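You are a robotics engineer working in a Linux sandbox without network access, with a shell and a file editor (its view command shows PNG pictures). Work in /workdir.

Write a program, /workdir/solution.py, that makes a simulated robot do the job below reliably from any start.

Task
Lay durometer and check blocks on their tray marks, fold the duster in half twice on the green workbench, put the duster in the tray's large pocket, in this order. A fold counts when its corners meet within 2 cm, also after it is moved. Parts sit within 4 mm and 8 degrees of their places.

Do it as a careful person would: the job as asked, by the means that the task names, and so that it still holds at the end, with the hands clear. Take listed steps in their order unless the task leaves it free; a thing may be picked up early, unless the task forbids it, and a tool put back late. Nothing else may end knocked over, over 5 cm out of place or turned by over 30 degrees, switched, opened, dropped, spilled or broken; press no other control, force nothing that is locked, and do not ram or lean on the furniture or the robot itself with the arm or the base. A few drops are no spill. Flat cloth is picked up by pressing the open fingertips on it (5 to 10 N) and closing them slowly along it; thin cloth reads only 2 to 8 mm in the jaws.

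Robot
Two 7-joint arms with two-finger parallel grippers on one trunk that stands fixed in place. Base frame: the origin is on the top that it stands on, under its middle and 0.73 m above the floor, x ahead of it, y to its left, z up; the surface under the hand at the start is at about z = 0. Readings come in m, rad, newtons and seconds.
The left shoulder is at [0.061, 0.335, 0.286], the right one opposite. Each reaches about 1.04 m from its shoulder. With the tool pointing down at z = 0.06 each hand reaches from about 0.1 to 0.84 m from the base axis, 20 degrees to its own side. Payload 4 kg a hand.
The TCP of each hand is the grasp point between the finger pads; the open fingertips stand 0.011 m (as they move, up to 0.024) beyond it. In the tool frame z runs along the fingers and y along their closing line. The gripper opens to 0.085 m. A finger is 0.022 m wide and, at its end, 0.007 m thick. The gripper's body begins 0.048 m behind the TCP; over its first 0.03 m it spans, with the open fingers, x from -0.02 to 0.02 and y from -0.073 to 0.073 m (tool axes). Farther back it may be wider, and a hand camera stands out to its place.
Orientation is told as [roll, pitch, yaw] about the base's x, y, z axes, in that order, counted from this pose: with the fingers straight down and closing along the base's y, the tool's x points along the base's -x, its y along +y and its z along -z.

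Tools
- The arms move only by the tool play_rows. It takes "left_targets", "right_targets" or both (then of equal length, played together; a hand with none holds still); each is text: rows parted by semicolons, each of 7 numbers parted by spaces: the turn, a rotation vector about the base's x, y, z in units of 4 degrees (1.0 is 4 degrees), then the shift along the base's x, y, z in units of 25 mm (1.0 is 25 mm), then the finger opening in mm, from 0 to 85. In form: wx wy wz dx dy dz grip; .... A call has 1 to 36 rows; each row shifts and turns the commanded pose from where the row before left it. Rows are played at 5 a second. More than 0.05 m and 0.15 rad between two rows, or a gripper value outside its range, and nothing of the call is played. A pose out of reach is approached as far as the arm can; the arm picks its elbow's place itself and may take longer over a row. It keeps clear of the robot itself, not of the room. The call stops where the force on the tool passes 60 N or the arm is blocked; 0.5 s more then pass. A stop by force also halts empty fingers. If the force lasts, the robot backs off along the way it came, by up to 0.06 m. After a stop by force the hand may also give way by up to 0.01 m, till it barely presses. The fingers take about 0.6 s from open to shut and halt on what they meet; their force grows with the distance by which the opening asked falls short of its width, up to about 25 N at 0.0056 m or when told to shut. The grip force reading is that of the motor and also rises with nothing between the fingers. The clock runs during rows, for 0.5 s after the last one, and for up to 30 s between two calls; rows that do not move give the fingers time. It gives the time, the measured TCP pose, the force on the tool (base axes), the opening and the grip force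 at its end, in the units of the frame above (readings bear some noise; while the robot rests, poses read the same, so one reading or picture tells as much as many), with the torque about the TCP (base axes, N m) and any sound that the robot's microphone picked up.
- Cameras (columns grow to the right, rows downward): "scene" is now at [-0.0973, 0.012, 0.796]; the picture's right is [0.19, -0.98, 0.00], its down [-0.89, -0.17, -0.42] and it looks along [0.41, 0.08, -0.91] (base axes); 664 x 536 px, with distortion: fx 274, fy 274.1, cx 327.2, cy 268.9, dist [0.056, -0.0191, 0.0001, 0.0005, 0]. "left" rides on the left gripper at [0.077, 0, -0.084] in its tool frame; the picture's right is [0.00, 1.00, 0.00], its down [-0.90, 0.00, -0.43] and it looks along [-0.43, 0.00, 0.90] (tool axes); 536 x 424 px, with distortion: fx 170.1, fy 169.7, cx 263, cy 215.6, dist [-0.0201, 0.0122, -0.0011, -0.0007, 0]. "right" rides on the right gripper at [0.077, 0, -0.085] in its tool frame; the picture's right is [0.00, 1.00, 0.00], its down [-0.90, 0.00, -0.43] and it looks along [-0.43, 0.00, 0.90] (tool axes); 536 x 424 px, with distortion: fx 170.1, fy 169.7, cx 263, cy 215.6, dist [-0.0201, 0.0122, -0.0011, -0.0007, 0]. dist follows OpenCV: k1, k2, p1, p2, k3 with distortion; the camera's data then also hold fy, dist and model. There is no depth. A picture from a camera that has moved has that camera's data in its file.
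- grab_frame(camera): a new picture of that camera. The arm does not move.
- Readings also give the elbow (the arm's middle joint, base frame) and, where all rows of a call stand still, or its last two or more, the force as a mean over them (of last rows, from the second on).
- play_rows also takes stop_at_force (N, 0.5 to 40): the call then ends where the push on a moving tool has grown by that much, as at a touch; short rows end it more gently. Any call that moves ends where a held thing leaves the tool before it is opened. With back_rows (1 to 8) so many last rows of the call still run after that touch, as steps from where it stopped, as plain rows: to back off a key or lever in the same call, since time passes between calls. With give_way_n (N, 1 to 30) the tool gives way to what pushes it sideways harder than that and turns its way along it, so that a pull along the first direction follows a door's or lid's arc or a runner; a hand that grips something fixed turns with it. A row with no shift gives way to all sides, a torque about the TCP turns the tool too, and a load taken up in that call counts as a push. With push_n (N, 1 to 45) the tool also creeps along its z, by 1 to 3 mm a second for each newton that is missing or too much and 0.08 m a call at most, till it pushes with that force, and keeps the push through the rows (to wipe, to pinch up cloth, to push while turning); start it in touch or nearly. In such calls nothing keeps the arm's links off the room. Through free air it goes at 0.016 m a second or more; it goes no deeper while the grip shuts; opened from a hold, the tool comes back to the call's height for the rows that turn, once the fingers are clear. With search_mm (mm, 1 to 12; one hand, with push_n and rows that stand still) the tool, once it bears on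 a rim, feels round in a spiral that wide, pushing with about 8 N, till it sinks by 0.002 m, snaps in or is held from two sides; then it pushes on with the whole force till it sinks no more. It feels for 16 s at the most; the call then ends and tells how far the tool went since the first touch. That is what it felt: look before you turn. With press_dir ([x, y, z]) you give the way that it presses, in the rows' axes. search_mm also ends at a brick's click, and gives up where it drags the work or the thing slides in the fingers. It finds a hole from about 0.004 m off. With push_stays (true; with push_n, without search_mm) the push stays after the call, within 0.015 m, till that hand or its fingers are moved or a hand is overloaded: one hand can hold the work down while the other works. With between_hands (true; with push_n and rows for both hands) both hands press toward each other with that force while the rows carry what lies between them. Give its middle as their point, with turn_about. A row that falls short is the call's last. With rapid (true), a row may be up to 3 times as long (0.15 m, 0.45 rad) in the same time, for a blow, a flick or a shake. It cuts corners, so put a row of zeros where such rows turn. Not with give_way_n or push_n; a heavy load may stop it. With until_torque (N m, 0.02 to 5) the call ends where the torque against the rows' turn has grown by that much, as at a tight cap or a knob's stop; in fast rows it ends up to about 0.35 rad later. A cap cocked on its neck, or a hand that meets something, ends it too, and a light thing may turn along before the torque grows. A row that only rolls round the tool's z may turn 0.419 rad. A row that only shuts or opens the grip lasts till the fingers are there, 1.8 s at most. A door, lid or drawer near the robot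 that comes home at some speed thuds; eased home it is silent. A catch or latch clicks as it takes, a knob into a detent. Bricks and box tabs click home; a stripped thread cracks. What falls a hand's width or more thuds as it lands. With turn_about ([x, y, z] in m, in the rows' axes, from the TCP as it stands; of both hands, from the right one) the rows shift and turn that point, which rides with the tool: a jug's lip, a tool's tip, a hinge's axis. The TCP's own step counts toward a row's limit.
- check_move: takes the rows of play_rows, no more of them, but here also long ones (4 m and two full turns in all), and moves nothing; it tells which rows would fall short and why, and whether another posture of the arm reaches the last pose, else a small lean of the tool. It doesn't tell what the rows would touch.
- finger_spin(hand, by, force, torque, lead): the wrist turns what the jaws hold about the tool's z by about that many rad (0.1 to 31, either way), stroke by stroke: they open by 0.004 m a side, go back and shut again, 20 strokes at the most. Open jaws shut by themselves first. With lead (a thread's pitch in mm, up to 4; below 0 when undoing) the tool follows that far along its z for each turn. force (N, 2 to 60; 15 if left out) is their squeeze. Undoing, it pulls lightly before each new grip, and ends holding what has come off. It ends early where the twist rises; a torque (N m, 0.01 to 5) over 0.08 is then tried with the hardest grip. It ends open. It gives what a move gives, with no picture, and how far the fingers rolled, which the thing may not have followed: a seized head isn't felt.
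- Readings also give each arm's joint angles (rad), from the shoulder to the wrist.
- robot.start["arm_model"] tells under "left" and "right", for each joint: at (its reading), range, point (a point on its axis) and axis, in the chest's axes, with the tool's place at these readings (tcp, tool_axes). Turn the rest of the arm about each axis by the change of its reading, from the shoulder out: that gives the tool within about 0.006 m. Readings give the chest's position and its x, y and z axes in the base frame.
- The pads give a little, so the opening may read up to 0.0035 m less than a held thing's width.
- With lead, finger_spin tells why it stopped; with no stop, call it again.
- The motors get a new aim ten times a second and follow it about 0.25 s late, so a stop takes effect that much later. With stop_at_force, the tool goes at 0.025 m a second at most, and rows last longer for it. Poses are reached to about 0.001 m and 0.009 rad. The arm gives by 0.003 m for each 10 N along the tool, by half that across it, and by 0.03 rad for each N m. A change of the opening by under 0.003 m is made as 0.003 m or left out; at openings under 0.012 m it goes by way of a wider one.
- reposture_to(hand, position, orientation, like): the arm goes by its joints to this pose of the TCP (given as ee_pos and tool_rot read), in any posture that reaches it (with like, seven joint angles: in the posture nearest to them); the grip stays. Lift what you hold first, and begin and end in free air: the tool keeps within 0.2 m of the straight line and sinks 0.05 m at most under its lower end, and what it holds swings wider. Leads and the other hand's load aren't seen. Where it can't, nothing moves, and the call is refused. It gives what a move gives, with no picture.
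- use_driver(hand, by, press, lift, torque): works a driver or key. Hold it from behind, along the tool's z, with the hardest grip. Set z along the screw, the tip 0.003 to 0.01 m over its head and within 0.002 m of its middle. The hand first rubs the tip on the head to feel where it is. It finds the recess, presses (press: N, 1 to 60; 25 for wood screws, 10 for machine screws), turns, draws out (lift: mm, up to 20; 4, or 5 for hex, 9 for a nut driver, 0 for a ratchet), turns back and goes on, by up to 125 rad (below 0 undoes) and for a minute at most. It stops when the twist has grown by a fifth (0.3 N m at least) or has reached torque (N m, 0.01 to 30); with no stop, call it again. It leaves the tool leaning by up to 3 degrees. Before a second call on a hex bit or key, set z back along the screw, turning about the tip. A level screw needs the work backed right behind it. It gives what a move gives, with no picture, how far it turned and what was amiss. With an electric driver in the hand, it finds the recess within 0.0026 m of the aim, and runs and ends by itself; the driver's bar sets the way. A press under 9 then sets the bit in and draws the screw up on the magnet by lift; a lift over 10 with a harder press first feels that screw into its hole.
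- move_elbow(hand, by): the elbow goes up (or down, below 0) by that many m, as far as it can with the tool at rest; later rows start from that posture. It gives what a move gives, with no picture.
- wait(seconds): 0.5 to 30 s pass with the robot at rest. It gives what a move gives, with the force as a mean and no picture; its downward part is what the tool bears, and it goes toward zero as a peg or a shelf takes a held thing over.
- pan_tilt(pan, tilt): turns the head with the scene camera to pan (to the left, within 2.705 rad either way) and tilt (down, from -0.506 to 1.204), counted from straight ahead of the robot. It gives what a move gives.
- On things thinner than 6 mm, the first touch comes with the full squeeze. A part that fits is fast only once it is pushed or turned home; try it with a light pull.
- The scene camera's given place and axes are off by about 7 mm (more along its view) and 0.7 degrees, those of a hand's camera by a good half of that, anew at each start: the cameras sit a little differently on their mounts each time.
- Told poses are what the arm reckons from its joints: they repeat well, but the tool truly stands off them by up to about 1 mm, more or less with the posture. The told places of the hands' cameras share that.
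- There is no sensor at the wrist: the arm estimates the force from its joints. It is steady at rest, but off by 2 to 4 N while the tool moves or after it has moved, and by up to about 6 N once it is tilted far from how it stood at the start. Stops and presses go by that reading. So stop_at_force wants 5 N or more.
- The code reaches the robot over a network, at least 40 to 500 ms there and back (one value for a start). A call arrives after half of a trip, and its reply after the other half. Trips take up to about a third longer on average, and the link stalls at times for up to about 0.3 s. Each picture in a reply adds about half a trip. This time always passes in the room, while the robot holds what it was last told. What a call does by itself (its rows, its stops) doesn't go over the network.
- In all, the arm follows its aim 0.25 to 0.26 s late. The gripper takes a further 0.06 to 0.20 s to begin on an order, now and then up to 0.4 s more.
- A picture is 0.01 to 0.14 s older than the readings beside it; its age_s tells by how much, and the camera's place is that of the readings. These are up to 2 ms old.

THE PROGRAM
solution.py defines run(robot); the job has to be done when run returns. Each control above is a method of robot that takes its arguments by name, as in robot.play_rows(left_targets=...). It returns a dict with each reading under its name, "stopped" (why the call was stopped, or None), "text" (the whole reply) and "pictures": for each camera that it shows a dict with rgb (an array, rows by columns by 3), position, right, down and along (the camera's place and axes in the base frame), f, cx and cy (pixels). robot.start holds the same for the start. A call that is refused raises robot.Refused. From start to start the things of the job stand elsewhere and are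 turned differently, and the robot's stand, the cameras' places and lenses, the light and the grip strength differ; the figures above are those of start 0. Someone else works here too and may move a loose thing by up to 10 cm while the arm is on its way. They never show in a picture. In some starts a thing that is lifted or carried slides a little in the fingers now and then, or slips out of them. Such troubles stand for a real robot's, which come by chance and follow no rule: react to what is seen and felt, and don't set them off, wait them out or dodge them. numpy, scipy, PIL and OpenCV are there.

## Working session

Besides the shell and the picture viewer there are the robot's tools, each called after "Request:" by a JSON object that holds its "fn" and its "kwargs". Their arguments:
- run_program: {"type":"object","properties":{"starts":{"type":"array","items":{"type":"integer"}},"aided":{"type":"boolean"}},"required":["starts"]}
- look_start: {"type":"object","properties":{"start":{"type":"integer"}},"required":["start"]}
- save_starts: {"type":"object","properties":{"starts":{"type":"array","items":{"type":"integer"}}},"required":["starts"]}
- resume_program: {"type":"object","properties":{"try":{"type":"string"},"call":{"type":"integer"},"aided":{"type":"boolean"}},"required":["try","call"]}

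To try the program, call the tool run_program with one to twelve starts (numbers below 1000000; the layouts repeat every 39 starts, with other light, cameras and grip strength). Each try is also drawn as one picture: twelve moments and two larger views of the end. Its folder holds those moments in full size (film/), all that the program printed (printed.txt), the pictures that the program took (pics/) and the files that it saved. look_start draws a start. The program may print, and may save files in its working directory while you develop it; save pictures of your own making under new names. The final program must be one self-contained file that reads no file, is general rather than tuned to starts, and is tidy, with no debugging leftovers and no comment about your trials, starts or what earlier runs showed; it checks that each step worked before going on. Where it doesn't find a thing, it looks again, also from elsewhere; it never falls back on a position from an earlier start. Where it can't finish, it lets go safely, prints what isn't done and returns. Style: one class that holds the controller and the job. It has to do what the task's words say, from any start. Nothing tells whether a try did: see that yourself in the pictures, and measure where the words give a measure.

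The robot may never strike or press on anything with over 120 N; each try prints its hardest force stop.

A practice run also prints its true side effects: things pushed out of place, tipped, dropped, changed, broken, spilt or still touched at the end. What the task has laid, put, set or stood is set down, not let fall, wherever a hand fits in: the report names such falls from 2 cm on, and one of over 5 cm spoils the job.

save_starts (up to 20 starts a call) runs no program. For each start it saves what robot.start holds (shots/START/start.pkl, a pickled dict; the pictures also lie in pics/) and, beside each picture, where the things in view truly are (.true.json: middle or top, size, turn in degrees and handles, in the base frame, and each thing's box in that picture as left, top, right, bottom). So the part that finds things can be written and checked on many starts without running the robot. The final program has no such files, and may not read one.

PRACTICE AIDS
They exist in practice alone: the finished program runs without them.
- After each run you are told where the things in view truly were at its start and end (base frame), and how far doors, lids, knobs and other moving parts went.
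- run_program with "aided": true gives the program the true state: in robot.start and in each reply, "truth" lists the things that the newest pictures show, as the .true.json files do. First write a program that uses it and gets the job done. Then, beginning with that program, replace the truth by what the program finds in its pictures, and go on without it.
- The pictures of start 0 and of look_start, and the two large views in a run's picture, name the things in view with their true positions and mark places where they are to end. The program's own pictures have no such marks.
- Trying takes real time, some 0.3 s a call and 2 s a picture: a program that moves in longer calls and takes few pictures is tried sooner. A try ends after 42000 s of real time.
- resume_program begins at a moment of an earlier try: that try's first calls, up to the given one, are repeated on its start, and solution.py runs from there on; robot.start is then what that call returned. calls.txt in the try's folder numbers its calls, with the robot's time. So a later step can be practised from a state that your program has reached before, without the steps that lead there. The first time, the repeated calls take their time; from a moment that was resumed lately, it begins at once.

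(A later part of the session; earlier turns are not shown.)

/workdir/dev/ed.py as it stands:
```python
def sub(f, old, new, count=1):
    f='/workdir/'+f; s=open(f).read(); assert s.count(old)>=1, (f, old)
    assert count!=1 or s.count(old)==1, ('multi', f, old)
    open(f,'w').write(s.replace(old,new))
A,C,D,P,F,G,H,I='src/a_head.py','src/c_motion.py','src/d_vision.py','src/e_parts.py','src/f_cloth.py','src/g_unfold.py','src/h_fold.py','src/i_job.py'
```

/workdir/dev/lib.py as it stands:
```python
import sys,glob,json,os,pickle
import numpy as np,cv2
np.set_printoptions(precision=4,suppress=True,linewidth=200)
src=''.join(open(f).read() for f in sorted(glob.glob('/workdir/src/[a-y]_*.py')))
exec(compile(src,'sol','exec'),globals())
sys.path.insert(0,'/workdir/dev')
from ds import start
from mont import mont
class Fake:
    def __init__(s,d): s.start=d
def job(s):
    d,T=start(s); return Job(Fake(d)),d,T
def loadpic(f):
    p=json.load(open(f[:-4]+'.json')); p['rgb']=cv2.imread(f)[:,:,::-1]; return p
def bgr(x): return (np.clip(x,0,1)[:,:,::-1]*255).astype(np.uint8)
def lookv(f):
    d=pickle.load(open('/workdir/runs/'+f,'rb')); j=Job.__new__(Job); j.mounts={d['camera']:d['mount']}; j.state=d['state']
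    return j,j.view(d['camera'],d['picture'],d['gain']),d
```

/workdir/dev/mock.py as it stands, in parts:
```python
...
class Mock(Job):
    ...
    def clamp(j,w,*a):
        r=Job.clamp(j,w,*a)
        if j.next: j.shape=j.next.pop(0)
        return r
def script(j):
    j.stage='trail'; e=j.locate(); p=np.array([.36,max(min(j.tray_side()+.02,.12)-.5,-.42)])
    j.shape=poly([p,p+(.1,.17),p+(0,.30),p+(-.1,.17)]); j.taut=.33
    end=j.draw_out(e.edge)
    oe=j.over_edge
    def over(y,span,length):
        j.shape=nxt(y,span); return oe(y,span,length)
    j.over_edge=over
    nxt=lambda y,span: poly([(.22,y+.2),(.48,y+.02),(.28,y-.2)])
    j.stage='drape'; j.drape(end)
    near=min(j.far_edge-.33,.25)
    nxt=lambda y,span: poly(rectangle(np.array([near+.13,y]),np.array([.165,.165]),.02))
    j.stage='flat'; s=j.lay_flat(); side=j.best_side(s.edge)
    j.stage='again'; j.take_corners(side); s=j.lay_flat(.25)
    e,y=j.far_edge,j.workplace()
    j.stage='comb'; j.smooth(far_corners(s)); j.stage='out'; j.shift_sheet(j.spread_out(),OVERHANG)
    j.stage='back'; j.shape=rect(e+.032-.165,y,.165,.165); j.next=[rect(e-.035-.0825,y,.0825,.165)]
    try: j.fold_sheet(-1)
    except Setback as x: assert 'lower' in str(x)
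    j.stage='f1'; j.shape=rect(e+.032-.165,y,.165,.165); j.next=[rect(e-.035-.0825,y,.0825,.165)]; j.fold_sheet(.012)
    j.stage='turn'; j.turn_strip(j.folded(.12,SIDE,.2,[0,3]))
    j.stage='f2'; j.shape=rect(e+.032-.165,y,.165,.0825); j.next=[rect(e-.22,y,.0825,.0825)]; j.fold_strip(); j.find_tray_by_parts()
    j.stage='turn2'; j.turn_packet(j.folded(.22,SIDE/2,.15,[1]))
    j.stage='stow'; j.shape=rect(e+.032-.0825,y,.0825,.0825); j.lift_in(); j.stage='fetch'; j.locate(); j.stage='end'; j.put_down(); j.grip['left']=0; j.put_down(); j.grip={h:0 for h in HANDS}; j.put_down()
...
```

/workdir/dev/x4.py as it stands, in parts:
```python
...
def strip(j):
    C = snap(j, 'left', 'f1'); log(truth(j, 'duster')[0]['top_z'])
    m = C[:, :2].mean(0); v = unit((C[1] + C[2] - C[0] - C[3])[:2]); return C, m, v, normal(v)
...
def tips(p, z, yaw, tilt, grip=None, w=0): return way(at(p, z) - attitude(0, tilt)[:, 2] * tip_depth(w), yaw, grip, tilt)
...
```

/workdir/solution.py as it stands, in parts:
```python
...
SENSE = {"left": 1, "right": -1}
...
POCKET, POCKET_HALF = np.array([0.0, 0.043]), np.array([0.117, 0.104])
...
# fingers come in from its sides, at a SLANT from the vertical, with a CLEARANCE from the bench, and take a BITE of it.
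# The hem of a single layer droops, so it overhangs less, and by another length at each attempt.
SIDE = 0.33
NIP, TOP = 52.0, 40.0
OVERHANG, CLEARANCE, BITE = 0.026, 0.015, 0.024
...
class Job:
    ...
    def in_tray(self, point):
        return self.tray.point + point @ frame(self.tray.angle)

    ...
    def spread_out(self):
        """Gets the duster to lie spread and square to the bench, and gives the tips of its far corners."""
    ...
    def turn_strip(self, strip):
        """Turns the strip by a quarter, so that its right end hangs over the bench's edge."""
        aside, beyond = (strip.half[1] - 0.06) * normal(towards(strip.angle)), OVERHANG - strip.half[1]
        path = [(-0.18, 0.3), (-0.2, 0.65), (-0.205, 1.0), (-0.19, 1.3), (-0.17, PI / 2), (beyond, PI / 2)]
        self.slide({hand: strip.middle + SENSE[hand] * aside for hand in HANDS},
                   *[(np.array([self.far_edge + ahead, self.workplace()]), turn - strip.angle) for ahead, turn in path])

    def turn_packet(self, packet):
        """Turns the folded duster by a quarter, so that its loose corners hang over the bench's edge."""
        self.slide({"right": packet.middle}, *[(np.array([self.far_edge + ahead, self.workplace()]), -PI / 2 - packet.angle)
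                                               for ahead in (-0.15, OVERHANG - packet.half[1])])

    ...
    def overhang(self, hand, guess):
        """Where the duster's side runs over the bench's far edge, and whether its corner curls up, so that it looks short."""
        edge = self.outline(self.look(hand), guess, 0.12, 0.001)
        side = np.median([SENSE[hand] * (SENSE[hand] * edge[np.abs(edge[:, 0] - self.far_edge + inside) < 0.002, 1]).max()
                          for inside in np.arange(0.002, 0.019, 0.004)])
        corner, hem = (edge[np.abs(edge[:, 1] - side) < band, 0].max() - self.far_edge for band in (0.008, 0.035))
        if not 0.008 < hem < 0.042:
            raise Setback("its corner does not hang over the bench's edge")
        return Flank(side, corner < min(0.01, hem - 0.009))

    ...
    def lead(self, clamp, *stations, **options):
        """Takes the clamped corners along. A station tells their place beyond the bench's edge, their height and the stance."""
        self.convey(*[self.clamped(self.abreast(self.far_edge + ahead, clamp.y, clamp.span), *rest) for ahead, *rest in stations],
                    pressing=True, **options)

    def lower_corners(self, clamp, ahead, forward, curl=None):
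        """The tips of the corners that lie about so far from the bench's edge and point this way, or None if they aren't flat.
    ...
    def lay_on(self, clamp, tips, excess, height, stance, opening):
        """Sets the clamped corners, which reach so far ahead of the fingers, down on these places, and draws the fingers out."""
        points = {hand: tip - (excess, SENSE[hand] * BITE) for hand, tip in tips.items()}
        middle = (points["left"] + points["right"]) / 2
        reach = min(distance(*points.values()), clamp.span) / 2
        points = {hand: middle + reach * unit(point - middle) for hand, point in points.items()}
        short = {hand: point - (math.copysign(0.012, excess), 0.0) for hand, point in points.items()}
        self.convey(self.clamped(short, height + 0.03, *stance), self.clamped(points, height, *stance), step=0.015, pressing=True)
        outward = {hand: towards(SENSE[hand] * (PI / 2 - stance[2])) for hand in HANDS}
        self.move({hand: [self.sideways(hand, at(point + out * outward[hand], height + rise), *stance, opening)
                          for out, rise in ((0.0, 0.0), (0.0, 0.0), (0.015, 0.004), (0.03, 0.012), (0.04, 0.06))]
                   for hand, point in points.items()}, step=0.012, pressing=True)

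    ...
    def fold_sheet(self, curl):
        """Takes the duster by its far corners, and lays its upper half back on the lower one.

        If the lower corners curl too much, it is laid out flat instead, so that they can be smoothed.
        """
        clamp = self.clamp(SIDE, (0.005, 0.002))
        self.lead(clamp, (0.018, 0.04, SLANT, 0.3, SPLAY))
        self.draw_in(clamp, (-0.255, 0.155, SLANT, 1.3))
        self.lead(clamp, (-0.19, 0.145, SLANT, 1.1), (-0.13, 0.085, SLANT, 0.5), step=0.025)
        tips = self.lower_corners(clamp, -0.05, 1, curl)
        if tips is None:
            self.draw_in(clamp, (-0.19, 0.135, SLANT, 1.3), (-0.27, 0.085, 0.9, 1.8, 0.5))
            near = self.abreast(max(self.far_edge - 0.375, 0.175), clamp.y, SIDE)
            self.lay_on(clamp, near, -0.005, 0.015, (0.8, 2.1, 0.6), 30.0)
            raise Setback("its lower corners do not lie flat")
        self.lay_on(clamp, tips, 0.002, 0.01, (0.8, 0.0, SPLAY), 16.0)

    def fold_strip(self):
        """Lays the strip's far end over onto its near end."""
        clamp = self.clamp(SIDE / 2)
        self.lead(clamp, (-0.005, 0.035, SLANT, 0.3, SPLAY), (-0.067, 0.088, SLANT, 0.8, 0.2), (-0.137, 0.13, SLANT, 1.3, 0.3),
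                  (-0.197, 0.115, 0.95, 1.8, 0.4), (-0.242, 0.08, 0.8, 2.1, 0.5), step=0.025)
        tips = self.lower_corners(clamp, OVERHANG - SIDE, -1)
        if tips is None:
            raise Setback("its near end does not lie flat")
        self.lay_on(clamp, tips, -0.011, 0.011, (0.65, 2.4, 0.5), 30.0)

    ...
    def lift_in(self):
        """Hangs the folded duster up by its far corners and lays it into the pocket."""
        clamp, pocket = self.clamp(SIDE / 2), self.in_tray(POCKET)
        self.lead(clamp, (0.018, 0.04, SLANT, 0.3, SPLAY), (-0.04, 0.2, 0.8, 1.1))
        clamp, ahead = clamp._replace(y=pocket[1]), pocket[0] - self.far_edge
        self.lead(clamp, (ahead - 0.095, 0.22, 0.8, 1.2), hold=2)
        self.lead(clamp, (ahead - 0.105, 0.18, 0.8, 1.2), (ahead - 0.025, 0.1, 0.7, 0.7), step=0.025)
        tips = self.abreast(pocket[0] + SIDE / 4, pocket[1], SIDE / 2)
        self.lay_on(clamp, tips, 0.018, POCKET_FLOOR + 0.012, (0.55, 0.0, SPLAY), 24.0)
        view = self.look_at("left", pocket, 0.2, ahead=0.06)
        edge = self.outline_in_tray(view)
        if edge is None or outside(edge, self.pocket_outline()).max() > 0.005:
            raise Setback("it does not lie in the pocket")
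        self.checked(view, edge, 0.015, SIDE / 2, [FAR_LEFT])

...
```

View /workdir/v/a.png

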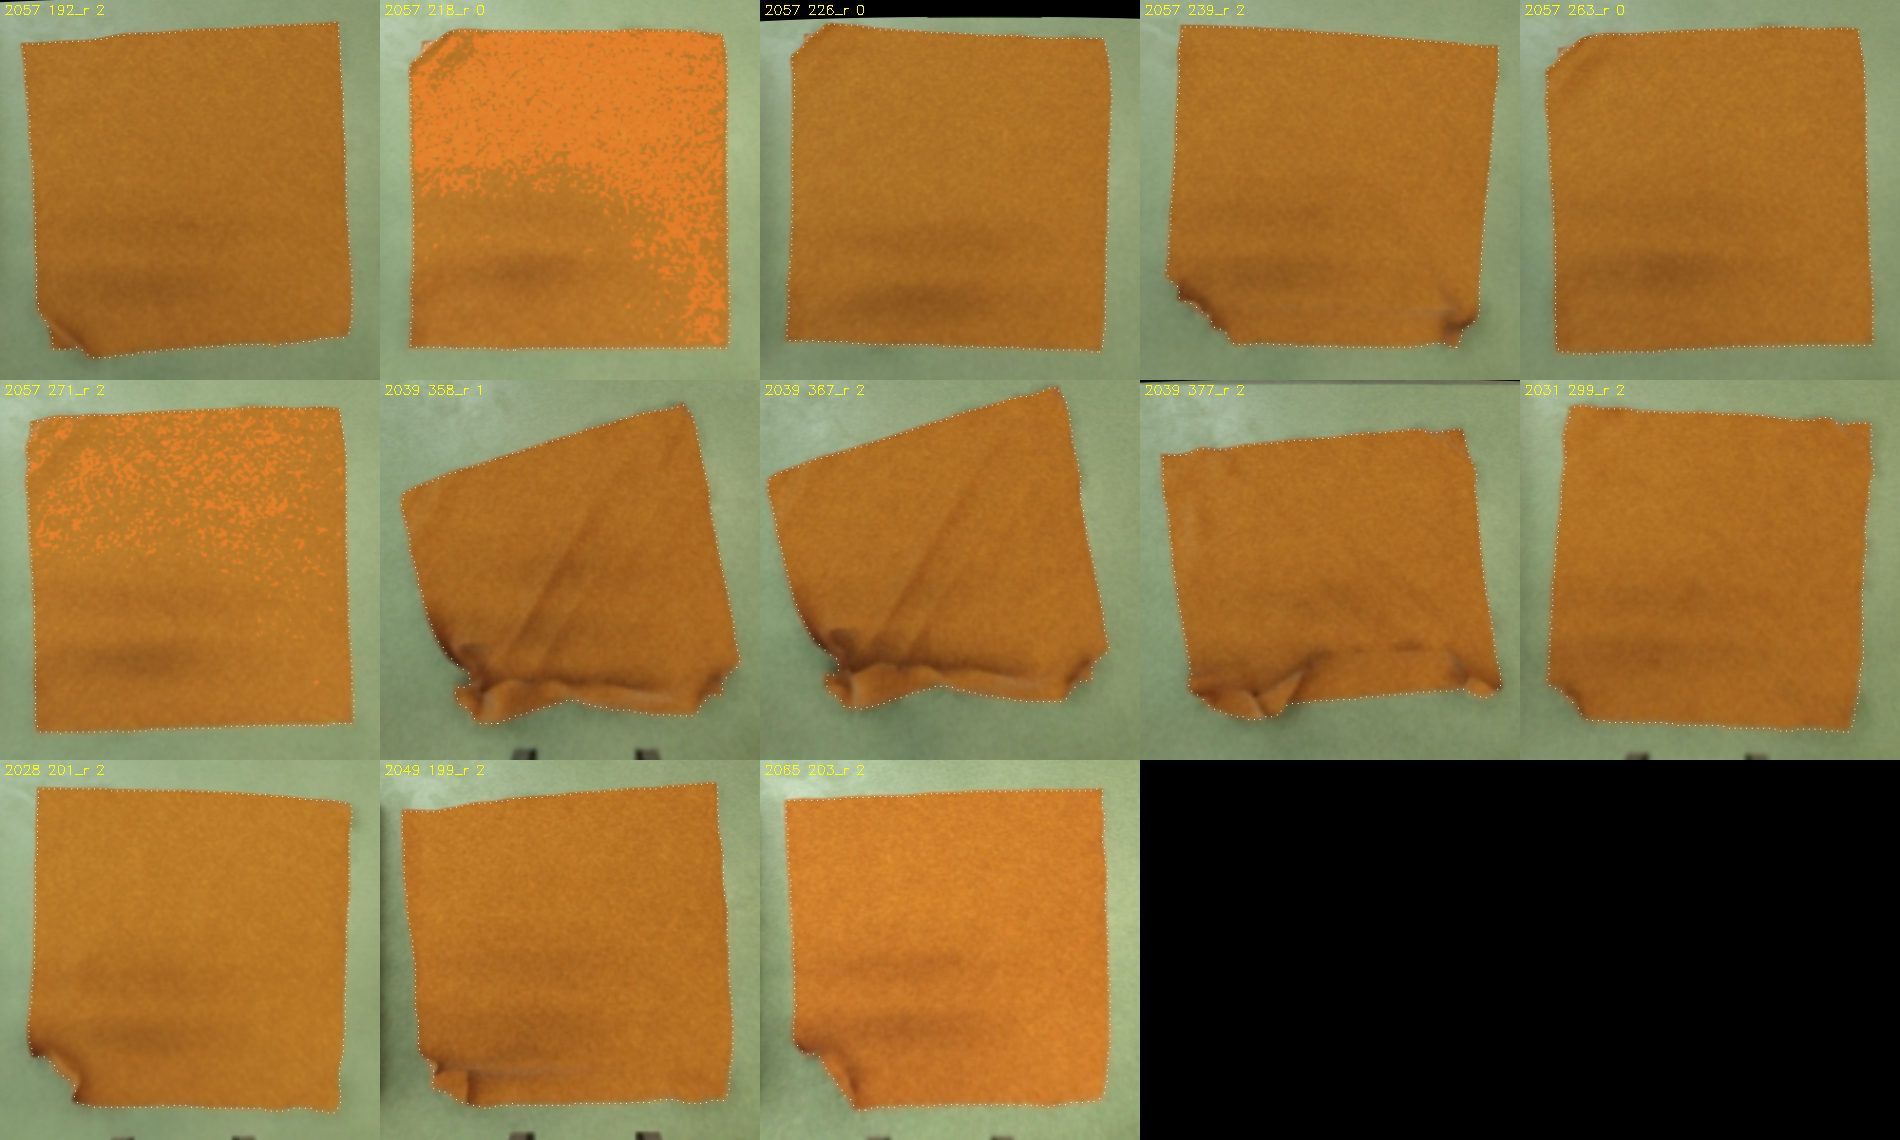

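```bash
cd /workdir; for f in runs/05[2-9]*/log.txt runs/06[08]*/log.txt; do grep -B3 -A9 "clamp \[0.165" $f | grep -E "overhang \[left|clamp \[|clamped|landed|checked|find_far" | sed "s|^|$(echo $f | cut -c6-17) |" | cut -c1-250; done; grep -n "^OVERHANG" dev/src_05*/a_head.py
```

```text
052_start114 648 overhang [left [0.571, -0.153]] -> [0.598, -0.16] view84 (576 -168 -46) (585 -157 -22) (302 -192 5) (288 -153 7) open 0.43 top 0.036
052_start114 655 clamp [0.1650] -> [-0.2343 0.0970 {l:0.0120 r:0.0100}] l(589 -164 16) w2.4 F[0, -3, 6] r(588 -305 12) w4.5 F[3, 0, 3]
052_start81/ 430 overhang [left [0.621, -0.104]] -> [0.645, -0.107] view59 (639 -110 -14) (320 -108 1) (324 -103 1) (645 -106 -12) open 0.51 top 0.009
052_start81/ 438 clamp [0.1650] -> [-0.1886 0.1130 {l:0.0090 r:0.0120}] l(638 -112 16) w2.0 F[-3, 1, 4] r(638 -266 15) w2.0 F[-2, 0, 4]
052_start81/ 446 peek landed view63 (324 -123 34) (317 -109 1) (318 -105 2) (326 -119 39) open 0.25 top 0.039  gaps 10(-7 14 -33) 20(-6 18 -32) 21(1 4 1) 30(2 4 5) 31(9 -10 38) 32(8 -14 37) max 40 l(335 -119 33) w2.4 F[-3, -4, 3] r(332 -253 33) w2.0 
052_start81/ 476 overhang [left [0.621, -0.105]] -> [0.645, -0.103] view66 (641 -107 -4) (638 -113 -11) (641 -114 -13) (639 -104 -14) open 0.26 top 0.017
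052_start81/ 483 clamp [0.1650] -> [-0.1850 0.1130 {l:0.0090 r:0.0100}] l(638 -108 18) w3.2 F[-3, 0, 7] r(638 -263 13) w6.5 F[-1, 2, 2]
052_start81/ 495 peek landed view68 (450 209 41) (450 206 33) (453 206 34) (453 211 44) open 0.21 top 0.045  gaps 10(0 -3 -8) 20(3 -3 -7) 21(3 0 1) 30(3 2 3) 31(3 5 11) 32(0 5 10) max 12 l(444 212 42) w3.2 F[-4, -4, 6] r(445 76 41) w6.0 F[-1, 3, -1]
052_start86/ 438 overhang [left [0.521, 0.053]] -> [0.544, 0.051] view70 (236 42 11) (223 50 6) (538 48 -20) (546 45 -3) open 0.51 top 0.017
052_start86/ 444 clamp [0.1650] -> [-0.0315 0.1130 {l:0.0080 r:0.0100}] l(537 46 16) w2.4 F[0, -1, 6] r(538 -110 14) w2.7 F[3, 0, 3]
053_start114 692 checked S((452 -235) (166 334) a-0 b(3 9 3 5) E0.51) crease 2.3 view87 (536 -75 1) (537 -74 5) (534 -396 3) (532 -395 3) open 0.5 top 0.023  gaps 10(1 1 4) 32(-2 1 0) max 4
053_start114 708 overhang [left [0.572, -0.153]] -> -0.1533 view88 (267 -153 1) (267 -152 4) (589 -152 -10) (584 -155 -14) open 0.5 top 0.023
053_start114 715 clamp [0.1650] -> [-0.2358 0.1140] l(590 -158 16) w2.1 F[0, -3, 7] r(589 -314 16) w2.1 F[1, 1, 10]
053_start114 724 peek landed view92 (261 -152 1) (260 -151 5) (286 -163 34) (283 -166 32) open 0.24 top 0.036  gaps 10(-1 1 4) 20(25 -11 33) 21(26 -12 29) 30(22 -14 31) 31(23 -15 27) 32(-3 -3 -2) max 42 l(286 -165 32) w2.1 F[2, -4, 3] r(281 -290 32) 
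053_start114 738 checked S((334 -234) (155 171) a-3 b(1 6 5 5) E0.25) crease 6.0 view94 (260 -154 1) (259 -152 4) (267 -150 4) (266 -152 8) open 0.24 top 0.026  gaps 10(-1 2 3) 20(7 4 3) 21(8 2 0) 30(6 2 7) 31(7 0 4) 32(-1 -2 4) max 9
053_start43/ 356 checked S((400 -84) (166 336) a-1 b(7 2 0 6) E0.51) crease 2.5 view55 (485 77 1) (486 76 1) (476 -246 5) (474 -247 4) open 0.51 top 0.008  gaps 10(1 -1 0) 32(-2 -1 -1) max 2
053_start43/ 370 overhang [left [0.521, -0.005]] -> -0.0057 view56 (219 8 1) (221 9 1) (541 -9 -8) (538 -13 -14) open 0.5 top 0.009
053_start43/ 377 clamp [0.1650] -> [-0.0892 0.1160] l(537 -10 16) w2.4 F[1, -3, 8] r(539 -169 14) w2.4 F[0, 0, 6]
053_start43/ 385 peek landed view60 (219 8 1) (220 9 1) (233 -8 32) (226 -13 29) open 0.25 top 0.034  gaps 10(1 1 0) 20(14 -16 31) 21(13 -17 31) 30(7 -21 28) 31(6 -22 28) 32(-7 -5 -3) max 37 l(238 -7 32) w2.4 F[4, -6, 3] r(226 -145 32) w2.4 F[1, 2, 3
053_start43/ 399 checked S((287 -77) (170 169) a-4 b(2 12 1 1) E0.26) crease 2.6 view62 (219 9 1) (220 12 1) (218 6 3) (216 0 3) open 0.26 top 0.018  gaps 10(1 3 0) 20(-1 -3 2) 21(-2 -6 2) 30(-3 -9 2) 31(-4 -12 2) 32(-2 -6 0) max 12
053_start43/ 412 overhang [left [0.521, -0.001]] -> -0.0037 view63 (538 -7 -10) (541 -9 -10) (538 -7 0) (533 -5 1) open 0.26 top 0.016
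053_start43/ 419 clamp [0.1650] -> [-0.0837 0.1090] l(538 -8 17) w3.2 F[1, 0, 7] r(538 -161 13) w6.7 F[-1, 0, 5]
053_start43/ 434 peek landed view65 (337 313 37) (340 311 37) (332 314 40) (327 314 42) open 0.24 top 0.048  gaps 10(3 -2 0) 20(-5 1 3) 21(-8 3 3) 30(-10 1 5) 31(-13 3 5) 32(-5 0 2) max 14 l(334 314 41) w3.2 F[1, -4, -1] r(333 183 42) w4.5 F[-1, 1, 4
053_start43/ 445 checked S((268 247) (163 163) a3 b(12 8 6 3) E0.24) crease 2.5 view66 (350 324 9) (351 321 9) (339 327 11) (336 328 12) open 0.26 top 0.023  gaps 10(1 -3 0) 20(-11 3 2) 21(-12 6 2) 30(-14 4 3) 31(-15 7 3) 32(-3 1 1) max 16
053_start58/ 438 checked S((456 -28) (165 333) a-1 b(4 3 2 9) E0.50) crease 2.3 view64 (533 -190 1) (534 -182 4) (544 131 5) (543 133 5) open 0.51 top 0.014  gaps 10(1 8 3) 32(-1 2 0) max 8
053_start58/ 453 overhang [left [0.571, 0.053]] -> 0.0505 view65 (584 50 -14) (586 50 -3) (268 54 5) (265 53 5) open 0.49 top 0.012
053_start58/ 459 clamp [0.1650] -> [-0.0310 0.1120] l(588 46 16) w2.0 F[-2, -1, 6] r(588 -108 16) w2.0 F[-1, 2, 3]
053_start58/ 467 peek landed view69 (281 37 36) (291 40 34) (269 55 8) (266 55 6) open 0.26 top 0.036  gaps 10(10 3 -2) 20(-12 18 -28) 21(-22 15 -26) 30(-15 18 -30) 31(-25 15 -28) 32(-3 0 -2) max 40 l(287 38 34) w2.0 F[0, -6, 7] r(279 -94 33) w2.0 F[
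053_start58/ 490 checked S((342 -35) (169 171) a-0 b(1 4 2 1) E0.26) crease 2.8 view71 (265 44 11) (263 47 9) (264 47 6) (262 47 5) open 0.27 top 0.014  gaps 10(-2 3 -2) 20(-1 3 -5) 21(1 0 -3) 30(-3 3 -6) 31(-1 0 -4) 32(-2 0 -1) max 7
053_start58/ 504 overhang [left [0.571, 0.053]] -> 0.0515 view72 (591 49 9) (593 51 4) (593 50 1) (593 51 -4) open 0.26 top 0.013
053_start58/ 510 clamp [0.1650] -> [-0.0300 0.1120] l(588 48 17) w3.2 F[-2, -1, 7] r(588 -106 16) w3.6 F[-2, 1, 1]
053_start58/ 522 peek landed view74 (384 409 41) (383 410 42) (385 410 40) (388 410 40) open 0.23 top 0.044  gaps 10(-1 1 1) 20(1 1 -1) 21(2 0 -2) 30(4 1 -1) 31(5 0 -2) 32(3 0 0) max 5 l(384 410 41) w3.2 F[-2, -4, 2] r(384 276 41) w3.2 F[-2, 2, -2]
053_start58/ 533 checked S((314 338) (165 164) a1 b(3 4 5 4) E0.25) crease 2.0 view75 (392 423 15) (392 423 14) (393 422 13) (399 422 13) open 0.25 top 0.024  gaps 10(0 0 -1) 20(1 -1 -2) 21(1 -1 -1) 30(7 -1 -2) 31(7 -1 -1) 32(6 0 0) max 7
053_start86/ 483 checked S((403 -25) (165 334) a-0 b(9 2 1 5) E0.51) crease 2.4 view81 (488 135 5) (489 -183 3) (485 -182 2) (484 138 1) open 0.52 top 0.013  gaps 21(-4 1 -1) 30(-4 3 -4) max 6
053_start86/ 496 overhang [left [0.52, 0.053]] -> 0.0515 view82 (217 54 5) (537 55 -4) (535 51 -8) (214 49 1) open 0.52 top 0.011
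053_start86/ 502 clamp [0.1650] -> [-0.0310 0.1140] l(537 46 15) w2.4 F[-1, 0, 6] r(537 -109 16) w2.4 F[1, 1, 8]
053_start86/ 510 peek landed view86 (216 55 3) (238 42 36) (232 38 35) (212 51 2) open 0.26 top 0.036  gaps 10(22 -13 33) 20(16 -17 32) 21(-6 -4 -1) 30(-4 -4 -1) 31(-26 9 -34) 32(-20 13 -33) max 43 l(234 38 32) w2.4 F[0, -4, 6] r(225 -96 33) w2.4 F[2
053_start86/ 544 overhang [left [0.52, 0.053]] -> 0.0545 view89 (541 50 -9) (544 50 -8) (542 47 -5) (535 53 -13) open 0.27 top 0.014
053_start86/ 550 clamp [0.1650] -> [-0.0290 0.1160] l(538 51 15) w3.2 F[1, 1, 6] r(537 -109 13) w6.7 F[-1, 1, 0]
053_start86/ 561 peek landed view91 (340 460 35) (342 459 37) (341 458 35) (337 462 38) open 0.24 top 0.04  gaps 10(2 -1 2) 20(1 -2 0) 21(-1 -1 -2) 30(-3 2 3) 31(-5 3 1) 32(-4 4 3) max 6 l(333 463 40) w3.2 F[-1, -2, 2] r(334 323 40) w5.9 F[0, 1, -1]
053_start86/ 572 checked S((270 393) (162 163) a1 b(9 8 4 3) E0.24) crease 2.1 view92 (348 471 10) (348 471 13) (346 468 17) (351 472 9) open 0.26 top 0.021  gaps 10(0 0 3) 20(-2 -3 7) 21(-2 -3 4) 30(3 1 -1) 31(3 1 -4) 32(5 4 -8) max 10
054_start120 532 checked S((509 -190) (163 331) a-1 b(3 5 1 9) E0.49) crease 3.6 view71 (570 -34 3) (582 -334 2) (592 -349 1) (593 -30 11) open 0.49 top 0.027  gaps 21(10 -15 -1) 30(23 4 8) max 24
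054_start120 548 overhang [left [0.622, -0.104]] -> -0.1030 view72 (323 -126 3) (625 -114 0) (638 -103 -11) (319 -102 10) open 0.49 top 0.023
054_start120 556 clamp [0.1650] -> [-0.1855 0.1140] l(639 -108 16) w2.4 F[-2, 2, 1] r(639 -264 16) w2.4 F[2, 0, 2]
054_start120 564 peek landed view76 (320 -129 1) (344 -122 20) (330 -118 37) (318 -100 1) open 0.25 top 0.037  gaps 10(24 7 19) 20(10 11 36) 21(-14 4 17) 30(-2 29 0) 31(-26 22 -19) 32(-12 18 -36) max 41 l(337 -118 34) w2.9 F[0, -2, 2] r(331 -250 33) 
054_start120 586 checked S((389 -183) (168 168) a-3 b(1 3 5 2) E0.26) crease 3.0 view78 (319 -126 2) (337 -116 16) (316 -104 19) (318 -98 6) open 0.25 top 0.023  gaps 10(18 10 14) 20(-3 22 17) 21(-21 12 3) 30(-1 28 4) 31(-19 18 -10) 32(2 6 -13) max 2
054_start120 602 overhang [left [0.622, -0.1]] -> -0.1043 view79 (613 -107 2) (626 -124 15) (637 -102 16) (641 -104 -5) open 0.25 top 0.02
054_start120 609 clamp [0.1650] -> [-0.1848 0.1100] l(639 -109 18) w3.6 F[0, 1, 2] r(640 -261 15) w4.3 F[2, 1, 2]
054_start120 621 peek landed view81 (400 216 29) (420 207 28) (430 220 49) (436 215 41) open 0.23 top 0.049  gaps 10(20 -9 -1) 20(30 4 20) 21(10 13 21) 30(36 -1 12) 31(16 8 13) 32(6 -5 -8) max 37 l(434 215 42) w2.9 F[-1, -2, 0] r(435 81 41) w4.0 F[-1
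054_start120 632 checked S((367 151) (159 165) a-2 b(3 5 0 4) E0.24) crease 2.3 view82 (415 228 10) (431 209 26) (447 227 30) (451 226 14) open 0.25 top 0.033  gaps 10(16 -19 16) 20(32 -1 20) 21(16 18 4) 30(36 -2 4) 31(20 17 -12) 32(4 -1 -16) max 37
054_start127 431 checked S((411 -35) (164 334) a-2 b(5 3 3 7) E0.50) crease 1.9 view70 (499 131 1) (475 -183 2) (489 -196 2) (500 130 1) open 0.51 top 0.017  gaps 21(14 -13 0) 30(1 -1 0) max 19
054_start127 446 overhang [left [0.521, 0.053]] -> 0.0525 view71 (214 61 1) (526 37 -1) (536 50 -12) (215 62 1) open 0.5 top 0.017
054_start127 452 clamp [0.1650] -> [-0.0290 0.1120] l(537 48 16) w2.3 F[-1, 0, 8] r(538 -107 16) w2.1 F[0, 1, 8]
054_start127 459 peek landed view75 (212 61 1) (234 40 19) (226 45 35) (213 62 1) open 0.25 top 0.036  gaps 10(22 -21 18) 20(14 -16 34) 21(-8 5 16) 30(1 1 0) 31(-21 22 -18) 32(-13 17 -34) max 40 l(232 47 34) w2.3 F[1, -3, 6] r(225 -86 34) w2.1 F[1, 6
054_start127 481 checked S((287 -25) (168 170) a-2 b(1 4 1 1) E0.26) crease 2.6 view77 (210 57 1) (226 40 14) (212 57 14) (211 58 1) open 0.25 top 0.026  gaps 10(16 -17 13) 20(2 0 13) 21(-14 17 0) 30(1 1 0) 31(-15 18 -13) 32(-1 1 -13) max 26
054_start127 494 overhang [left [0.521, 0.053]] -> 0.0495 view78 (536 49 -10) (526 32 12) (542 47 10) (537 48 -12) open 0.27 top 0.021
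054_start127 500 clamp [0.1650] -> [-0.0330 0.1140] l(538 46 14) w5.3 F[0, 0, 5] r(538 -111 14) w6.4 F[0, 4, 3]
054_start127 512 peek landed view80 (337 462 41) (322 454 28) (338 461 41) (338 461 38) open 0.23 top 0.041  gaps 10(-15 -8 -13) 20(1 -1 0) 21(16 7 13) 30(1 -1 -3) 31(16 7 10) 32(0 0 -3) max 21 l(335 461 40) w3.2 F[1, 0, 4] r(334 324 40) w6.0 F[0, 3,
054_start127 523 checked S((269 396) (162 163) a0 b(8 4 2 3) E0.24) crease 2.3 view81 (349 473 9) (327 460 22) (351 469 23) (352 472 9) open 0.25 top 0.029  gaps 10(-22 -13 13) 20(2 -4 14) 21(24 9 1) 30(3 -1 0) 31(25 12 -13) 32(1 3 -14) max 30
054_start141 331 checked S((403 -35) (165 336) a-2 b(5 1 0 3) E0.51) crease 2.3 view55 (491 128 1) (490 131 1) (481 -193 1) (484 -199 2) open 0.51 top 0.011  gaps 10(-1 3 0) 32(3 -6 1) max 6
054_start141 346 overhang [left [0.521, 0.046]] -> 0.0461 view56 (214 47 1) (211 45 1) (531 46 -10) (541 49 -3) open 0.51 top 0.01
054_start141 352 clamp [0.1650] -> [-0.0349 0.1110] l(538 42 15) w2.2 F[0, 1, 6] r(538 -112 16) w2.2 F[-2, 0, 9]
054_start141 360 peek landed view60 (213 48 2) (211 46 2) (230 31 32) (231 34 35) open 0.24 top 0.035  gaps 10(-2 -2 0) 20(17 -17 30) 21(19 -15 30) 30(18 -14 33) 31(20 -12 33) 32(1 3 3) max 40 l(230 31 32) w2.2 F[0, -3, 3] r(225 -103 32) w2.2 F[-1, 4
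054_start154 388 checked S((446 -91) (165 335) a0 b(3 2 1 7) E0.51) crease 1.9 view60 (528 -253 1) (532 -245 1) (530 73 5) (525 72 3) open 0.51 top 0.01  gaps 10(4 8 0) 32(-5 -1 -2) max 8
054_start154 403 overhang [left [0.57, -0.005]] -> -0.0047 view61 (586 -5 -11) (582 -1 -2) (263 -4 5) (264 -9 3) open 0.51 top 0.01
054_start154 409 clamp [0.1650] -> [-0.0867 0.1130] l(587 -9 16) w2.0 F[-4, 1, 1] r(587 -165 16) w2.3 F[0, 4, 4]
054_start154 417 peek landed view65 (277 -21 36) (291 -16 33) (264 -4 6) (264 -7 4) open 0.25 top 0.036  gaps 10(14 5 -3) 20(-13 17 -30) 21(-27 12 -27) 30(-13 14 -32) 31(-27 9 -29) 32(0 -3 -2) max 40 l(281 -20 34) w2.6 F[-1, -2, 2] r(278 -154 33) w2.
054_start154 431 checked S((337 -88) (169 168) a-2 b(0 2 6 0) E0.26) crease 1.9 view67 (262 -4 12) (264 -1 5) (264 -3 4) (264 -7 3) open 0.26 top 0.014  gaps 10(2 3 -7) 20(2 1 -8) 21(0 -2 -1) 30(2 -3 -9) 31(0 -6 -2) 32(0 -4 -1) max 9
054_start154 446 overhang [left [0.57, -0.006]] -> -0.0089 view68 (591 -8 -1) (594 -10 -4) (591 -10 -4) (588 -12 -5) open 0.27 top 0.014
054_start154 452 clamp [0.1650] -> [-0.0904 0.1120] l(586 -13 17) w3.3 F[-2, 1, 2] r(587 -168 13) w6.3 F[0, 3, 2]
054_start154 464 peek landed view70 (388 314 42) (389 314 40) (387 314 39) (385 313 36) open 0.24 top 0.042  gaps 10(1 0 -2) 20(-1 0 -3) 21(-2 0 -1) 30(-3 -1 -6) 31(-4 -1 -4) 32(-2 -1 -3) max 6 l(383 314 41) w3.3 F[-1, -2, -2] r(382 178 39) w5.9 F[0,
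054_start154 473 checked S((315 248) (162 164) a0 b(7 5 1 2) E0.24) crease 1.7 view71 (397 327 13) (397 327 12) (394 327 11) (394 325 10) open 0.27 top 0.023  gaps 10(0 0 -1) 20(-3 0 -2) 21(-3 0 -1) 30(-3 -2 -3) 31(-3 -2 -2) 32(0 -2 -1) max 4
054_start20/ 421 checked S((454 -25) (166 333) a-0 b(6 4 3 2) E0.51) crease 2.1 view71 (533 -186 1) (534 138 1) (535 134 1) (536 -188 4) open 0.51 top 0.01  gaps 21(1 -4 0) 30(3 -2 3) max 4
054_start20/ 436 overhang [left [0.57, 0.053]] -> 0.0495 view72 (584 48 -11) (263 49 1) (267 51 4) (591 53 -2) open 0.51 top 0.01
054_start20/ 443 clamp [0.1650] -> [-0.0320 0.1120] l(587 44 16) w2.0 F[1, -2, 5] r(587 -110 16) w2.0 F[1, 1, 7]
054_start20/ 451 peek landed view76 (281 34 34) (264 52 4) (269 54 5) (285 38 37) open 0.24 top 0.037  gaps 10(-17 18 -30) 20(-12 20 -29) 21(5 2 1) 30(4 4 3) 31(21 -14 33) 32(16 -16 32) max 41 l(285 36 33) w2.3 F[1, -5, 5] r(279 -98 33) w2.0 F[2, 4, 
054_start20/ 473 checked S((335 -32) (153 173) a-4 b(4 3 1 2) E0.24) crease 1.9 view78 (271 55 15) (260 49 1) (264 50 1) (272 57 8) open 0.25 top 0.029  gaps 10(-11 -6 -14) 20(-7 -5 -14) 21(4 1 0) 30(1 2 -7) 31(12 8 7) 32(8 7 7) max 18
054_start20/ 487 overhang [left [0.57, 0.053]] -> 0.0495 view79 (593 42 7) (584 51 -4) (585 49 -3) (594 41 3) open 0.25 top 0.029
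054_start20/ 494 clamp [0.1650] -> [-0.0260 0.1000] l(587 45 17) w3.3 F[1, -4, 8] r(587 -96 18) w3.3 F[0, 1, 8]
054_start20/ 506 peek landed view81 (388 448 38) (375 453 41) (376 452 40) (386 447 35) open 0.23 top 0.051  gaps 10(-13 5 3) 20(-12 4 2) 21(1 -1 -1) 30(-2 -1 -3) 31(11 -6 -6) 32(10 -5 -5) max 14 l(382 450 41) w3.3 F[2, -6, 1] r(382 331 42) w2.6 F[1,
054_start20/ 517 checked S((315 389) (165 156) a-2 b(8 18 5 3) E0.23) crease 2.5 view82 (400 461 14) (391 466 9) (388 465 10) (397 455 9) open 0.25 top 0.038  gaps 10(-9 5 -5) 20(-12 4 -4) 21(-3 -1 1) 30(-3 -6 -5) 31(6 -11 0) 32(9 -10 -1) max 13
054_start33/ 562 checked S((413 -43) (166 333) a-2 b(8 2 1 5) E0.51) crease 2.4 view82 (489 115 2) (498 113 2) (486 -211 4) (484 -202 4) open 0.51 top 0.02  gaps 10(9 -2 0) 32(-2 9 0) max 9
054_start33/ 577 overhang [left [0.521, 0.053]] -> 0.0535 view83 (216 41 1) (218 49 1) (538 51 -17) (536 49 -6) open 0.49 top 0.017
054_start33/ 583 clamp [0.1650] -> [-0.0280 0.1120] l(539 49 16) w2.0 F[3, -1, 5] r(538 -105 16) w2.0 F[-2, 3, 8]
054_start33/ 591 peek landed view87 (216 48 1) (220 54 1) (230 34 35) (241 34 28) open 0.25 top 0.039  gaps 10(4 6 0) 20(14 -14 34) 21(10 -20 34) 30(25 -14 27) 31(21 -20 27) 32(11 0 -7) max 40 l(239 37 33) w2.0 F[1, -6, 4] r(230 -96 32) w2.3 F[1, 4, 
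054_start33/ 612 checked S((289 -38) (169 173) a-4 b(2 10 1 2) E0.27) crease 2.0 view89 (212 41 1) (217 45 1) (216 45 5) (219 36 5) open 0.26 top 0.028  gaps 10(5 4 0) 20(4 4 4) 21(-1 0 4) 30(7 -5 4) 31(2 -9 4) 32(3 -9 0) max 10
054_start33/ 627 overhang [left [0.521, 0.053]] -> 0.0525 view90 (531 54 -2) (533 49 -9) (537 51 6) (528 48 5) open 0.25 top 0.028
054_start33/ 634 clamp [0.1650] -> [-0.0290 0.1120] l(538 48 16) w3.2 F[1, -2, 8] r(538 -106 16) w4.1 F[-2, 4, 8]
054_start33/ 645 peek landed view92 (323 412 41) (331 408 36) (330 409 41) (321 408 36) open 0.23 top 0.045  gaps 10(8 -4 -5) 20(7 -3 0) 21(-1 1 5) 30(-2 -4 -5) 31(-10 0 0) 32(-9 -1 -5) max 10 l(332 409 40) w3.2 F[1, -3, 0] r(335 275 44) w3.5 F[-3, 4
054_start33/ 657 checked S((263 337) (163 166) a5 b(4 4 10 6) E0.25) crease 2.3 view93 (330 426 9) (341 421 9) (335 426 20) (324 423 16) open 0.25 top 0.038  gaps 10(11 -5 0) 20(5 0 11) 21(-6 5 11) 30(-6 -3 7) 31(-17 2 7) 32(-11 -3 -4) max 18
068_start102 557 checked S((382 -25) (164 337) a-1 b(10 1 1 10) E0.51) crease 2.1 view8 (464 -179 7) (455 136 20) (462 136 7) (461 -183 7) open 0.51 top 0.02  gaps 21(7 0 -13) 30(-3 -4 0) max 14
068_start102 571 overhang [left [0.52, 0.053]] -> [0.0525 False] view9 (532 54 2) (215 39 20) (214 46 7) (536 48 -1) open 0.51 top 0.02
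068_start102 577 clamp [0.1650] -> [-0.0285 0.1110] l(537 49 13) w2.0 F[-1, -3, 0] r(537 -106 16) w2.0 F[-2, 0, 4]
068_start102 577 peek clamped view11 (532 52 14) (216 39 21) (214 46 7) (535 51 13) open 0.5 top 0.023  gaps 21(-2 7 -14) 30(3 -1 -1) max 15 l(537 49 13) w2.0 F[-1, -3, 0] r(537 -106 16) w2.0 F[-2, 0, 4]
068_start102 584 peek landed view14 (243 36 33) (215 40 22) (215 48 7) (234 32 34) open 0.25 top 0.036  gaps 10(-28 4 -11) 20(-28 12 -26) 21(0 8 -15) 30(-9 -4 1) 31(19 -8 12) 32(19 -16 27) max 40 l(233 32 33) w2.3 F[1, -5, 4] r(227 -99 33) w2.0 F[0, 
068_start102 605 checked S((285 -32) (166 169) a-5 b(1 6 2 4) E0.26) crease 4.1 view16 (221 55 15) (212 49 15) (215 53 6) (225 50 22) open 0.26 top 0.022  gaps 10(-9 -6 0) 20(-6 -2 -9) 21(3 4 -9) 30(4 -5 7) 31(13 1 7) 32(10 -3 16) max 19
068_start102 619 overhang [left [0.52, 0.053]] -> [0.0535 False] view17 (543 44 7) (538 52 8) (539 48 -4) (539 39 16) open 0.27 top 0.016
068_start102 625 clamp [0.1650] -> [-0.0305 0.1170] l(537 50 14) w5.6 F[0, -2, 2] r(537 -109 16) w3.6 F[-5, -1, 4]
068_start102 625 peek clamped view19 (542 43 9) (538 49 11) (539 46 9) (540 42 9) open 0.27 top 0.018  gaps 10(-4 6 2) 20(-3 3 0) 21(1 -3 -2) 30(-2 -1 0) 31(2 -7 -2) 32(1 -4 0) max 7 l(537 50 14) w5.6 F[0, -2, 2] r(537 -109 16) w3.6 F[-5, -1, 4]
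068_start102 636 peek landed view20 (336 457 36) (330 461 40) (333 459 37) (334 456 35) open 0.24 top 0.044  gaps 10(-6 4 4) 20(-3 2 1) 21(3 -2 -3) 30(-2 -1 -1) 31(4 -5 -5) 32(1 -3 -2) max 8 l(330 461 42) w3.3 F[-1, -6, 4] r(333 324 42) w3.6 F[-2, 3,
068_start102 647 checked S((260 386) (169 167) a3 b(6 5 10 5) E0.26) crease 2.3 view21 (338 469 17) (336 474 17) (340 470 17) (335 467 19) open 0.26 top 0.028  gaps 10(-2 5 0) 20(2 1 0) 21(4 -4 0) 30(-3 -2 2) 31(-1 -7 2) 32(-5 -3 2) max 7
dev/src_051/a_head.py:43:OVERHANG, CLEARANCE, BITE = 0.036, 0.022, 0.02
dev/src_052/a_head.py:47:OVERHANG, CLEARANCE, BITE = 0.029, 0.015, 0.024
dev/src_054/a_head.py:47:OVERHANG, CLEARANCE, BITE = 0.026, 0.015, 0.024
```

```bash
cd /workdir/dev; python3 - <<'EOF'
from ed import *
sub(H,'''        """Sets the clamped corners, which reach so far ahead of the fingers, down on these places, and draws the fingers out."""
        points = {hand: tip - (excess, SENSE[hand] * BITE) for hand, tip in tips.items()}
''','''        """Sets the clamped corners, which reach so far ahead of the fingers, down on these places, and draws the fingers out."""
        forward = np.sign(math.cos(stance[1]))
        points = {hand: tip - (forward * excess, SENSE[hand] * BITE) for hand, tip in tips.items()}
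''')
sub(H,'point - (math.copysign(0.012, excess), 0.0)','point - (forward * 0.012, 0.0)')
sub(H,'self.lay_on(clamp, near, -0.005,','self.lay_on(clamp, near, 0.005,')
sub(H,'self.lay_on(clamp, tips, 0.002, 0.01,','self.lay_on(clamp, tips, -0.002, 0.01,')
sub(H,'self.lay_on(clamp, tips, -0.011, 0.011,','self.lay_on(clamp, tips, 0.011, 0.011,')
sub(H,'self.lay_on(clamp, tips, 0.018, POCKET','self.lay_on(clamp, tips, 0.023, POCKET')
sub(H,'(-0.15, OVERHANG - packet.half[1])','(-0.15, PACKET_OVERHANG - packet.half[1])')
sub(H,'clamp, pocket = self.clamp(SIDE / 2), self.in_tray(POCKET)','clamp, pocket = self.clamp(SIDE / 2, (0.003, 0.0)), self.in_tray(POCKET)')
sub(H,'if not 0.008 < hem < 0.042:','if not 0.008 < hem < 0.046:')
sub(H,'''        self.lead(clamp, (ahead - 0.095, 0.22, 0.8, 1.2), hold=2)
        self.lead(clamp, (ahead - 0.105, 0.18, 0.8, 1.2), (ahead - 0.025, 0.1, 0.7, 0.7), step=0.025)''','''        self.lead(clamp, (ahead - 0.095, 0.22, 0.8, 1.2), hold=2)
        self.lead(clamp, (ahead - 0.105, 0.175, 0.8, 1.2), (ahead - 0.027, 0.097, 0.7, 0.7), step=0.025)''')
sub(H,'OVERHANG - strip.half[1]','STRIP_OVERHANG - strip.half[1]')
sub(H,'self.lower_corners(clamp, OVERHANG - SIDE, -1)','self.lower_corners(clamp, STRIP_OVERHANG - SIDE, -1)')
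sub(A,'''# The hem of a single layer droops, so it overhangs less, and by another length at each attempt.
''','''# The hem of a single layer droops, so it overhangs least, and by another length at each attempt. The packet overhangs
# most, so that its inner layers are caught too.
''')
sub(A,'''OVERHANG, CLEARANCE, BITE = 0.026, 0.015, 0.024
HEM_OVERHANGS = (0.021, 0.018, 0.024)
SLANT, SPLAY = 1.05, 0.1
''','''HEM_OVERHANGS, STRIP_OVERHANG, PACKET_OVERHANG = (0.021, 0.018, 0.024), 0.026, 0.032
SLANT, SPLAY, CLEARANCE, BITE = 1.05, 0.1, 0.015, 0.024
''')
s=open('mock.py').read().replace('j.spread_out(),OVERHANG','j.spread_out(),.021'); open('mock.py','w').write(s)
EOF
python3 mock.py 2>&1 | tail -2 | cut -c1-500; cd /workdir; cat src/[a-y]_*.py > solution.py; python3 -m py_compile solution.py; rm -rf __pycache__; awk 'length>132' solution.py; grep -n "[^_]OVERHANG" solution.py; cp -r src dev/src_072
```

```text
0.22 -0.167 t 317.2
    trail r:0.08/1.3 | drape l:0.30/1.5 r:0.00/1.4 | flat l:0.40/1.5 r:0.26/2.2 | again l:0.40/1.3 r:0.26/2.2 | comb l:0.04/0.4 r:0.04/0.7 | out l:0.04/1.2 r:0.04/0.7 | back l:1.05/1.2 r:1.05/2.8 | f1 l:1.05/1.0 r:1.05/1.3 | turn r:0.00/1.1 l:0.00/2.3 | f2 l:1.05/2.3 r:1.05/2.6 | turn2 r:0.00/0.9 | stow l:1.05/1.1 r:1.05/1.1 | fetch l:0.30/1.5 r:0.00/1.1 | end l:0.12/2.9 r:0.00/1.3
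```

```bash
cd /workdir; ls; wc -l solution.py src/*.py; cat src/[a-y]_*.py | diff - solution.py && echo same
```

```text
dev
pics
runs
shots
solution.py
src
start0
v
  1703 solution.py
   365 src/a_head.py
   161 src/c_motion.py
   312 src/d_vision.py
   333 src/e_parts.py
   194 src/f_cloth.py
   123 src/g_unfold.py
   178 src/h_fold.py
    37 src/i_job.py
  3406 total
same
```

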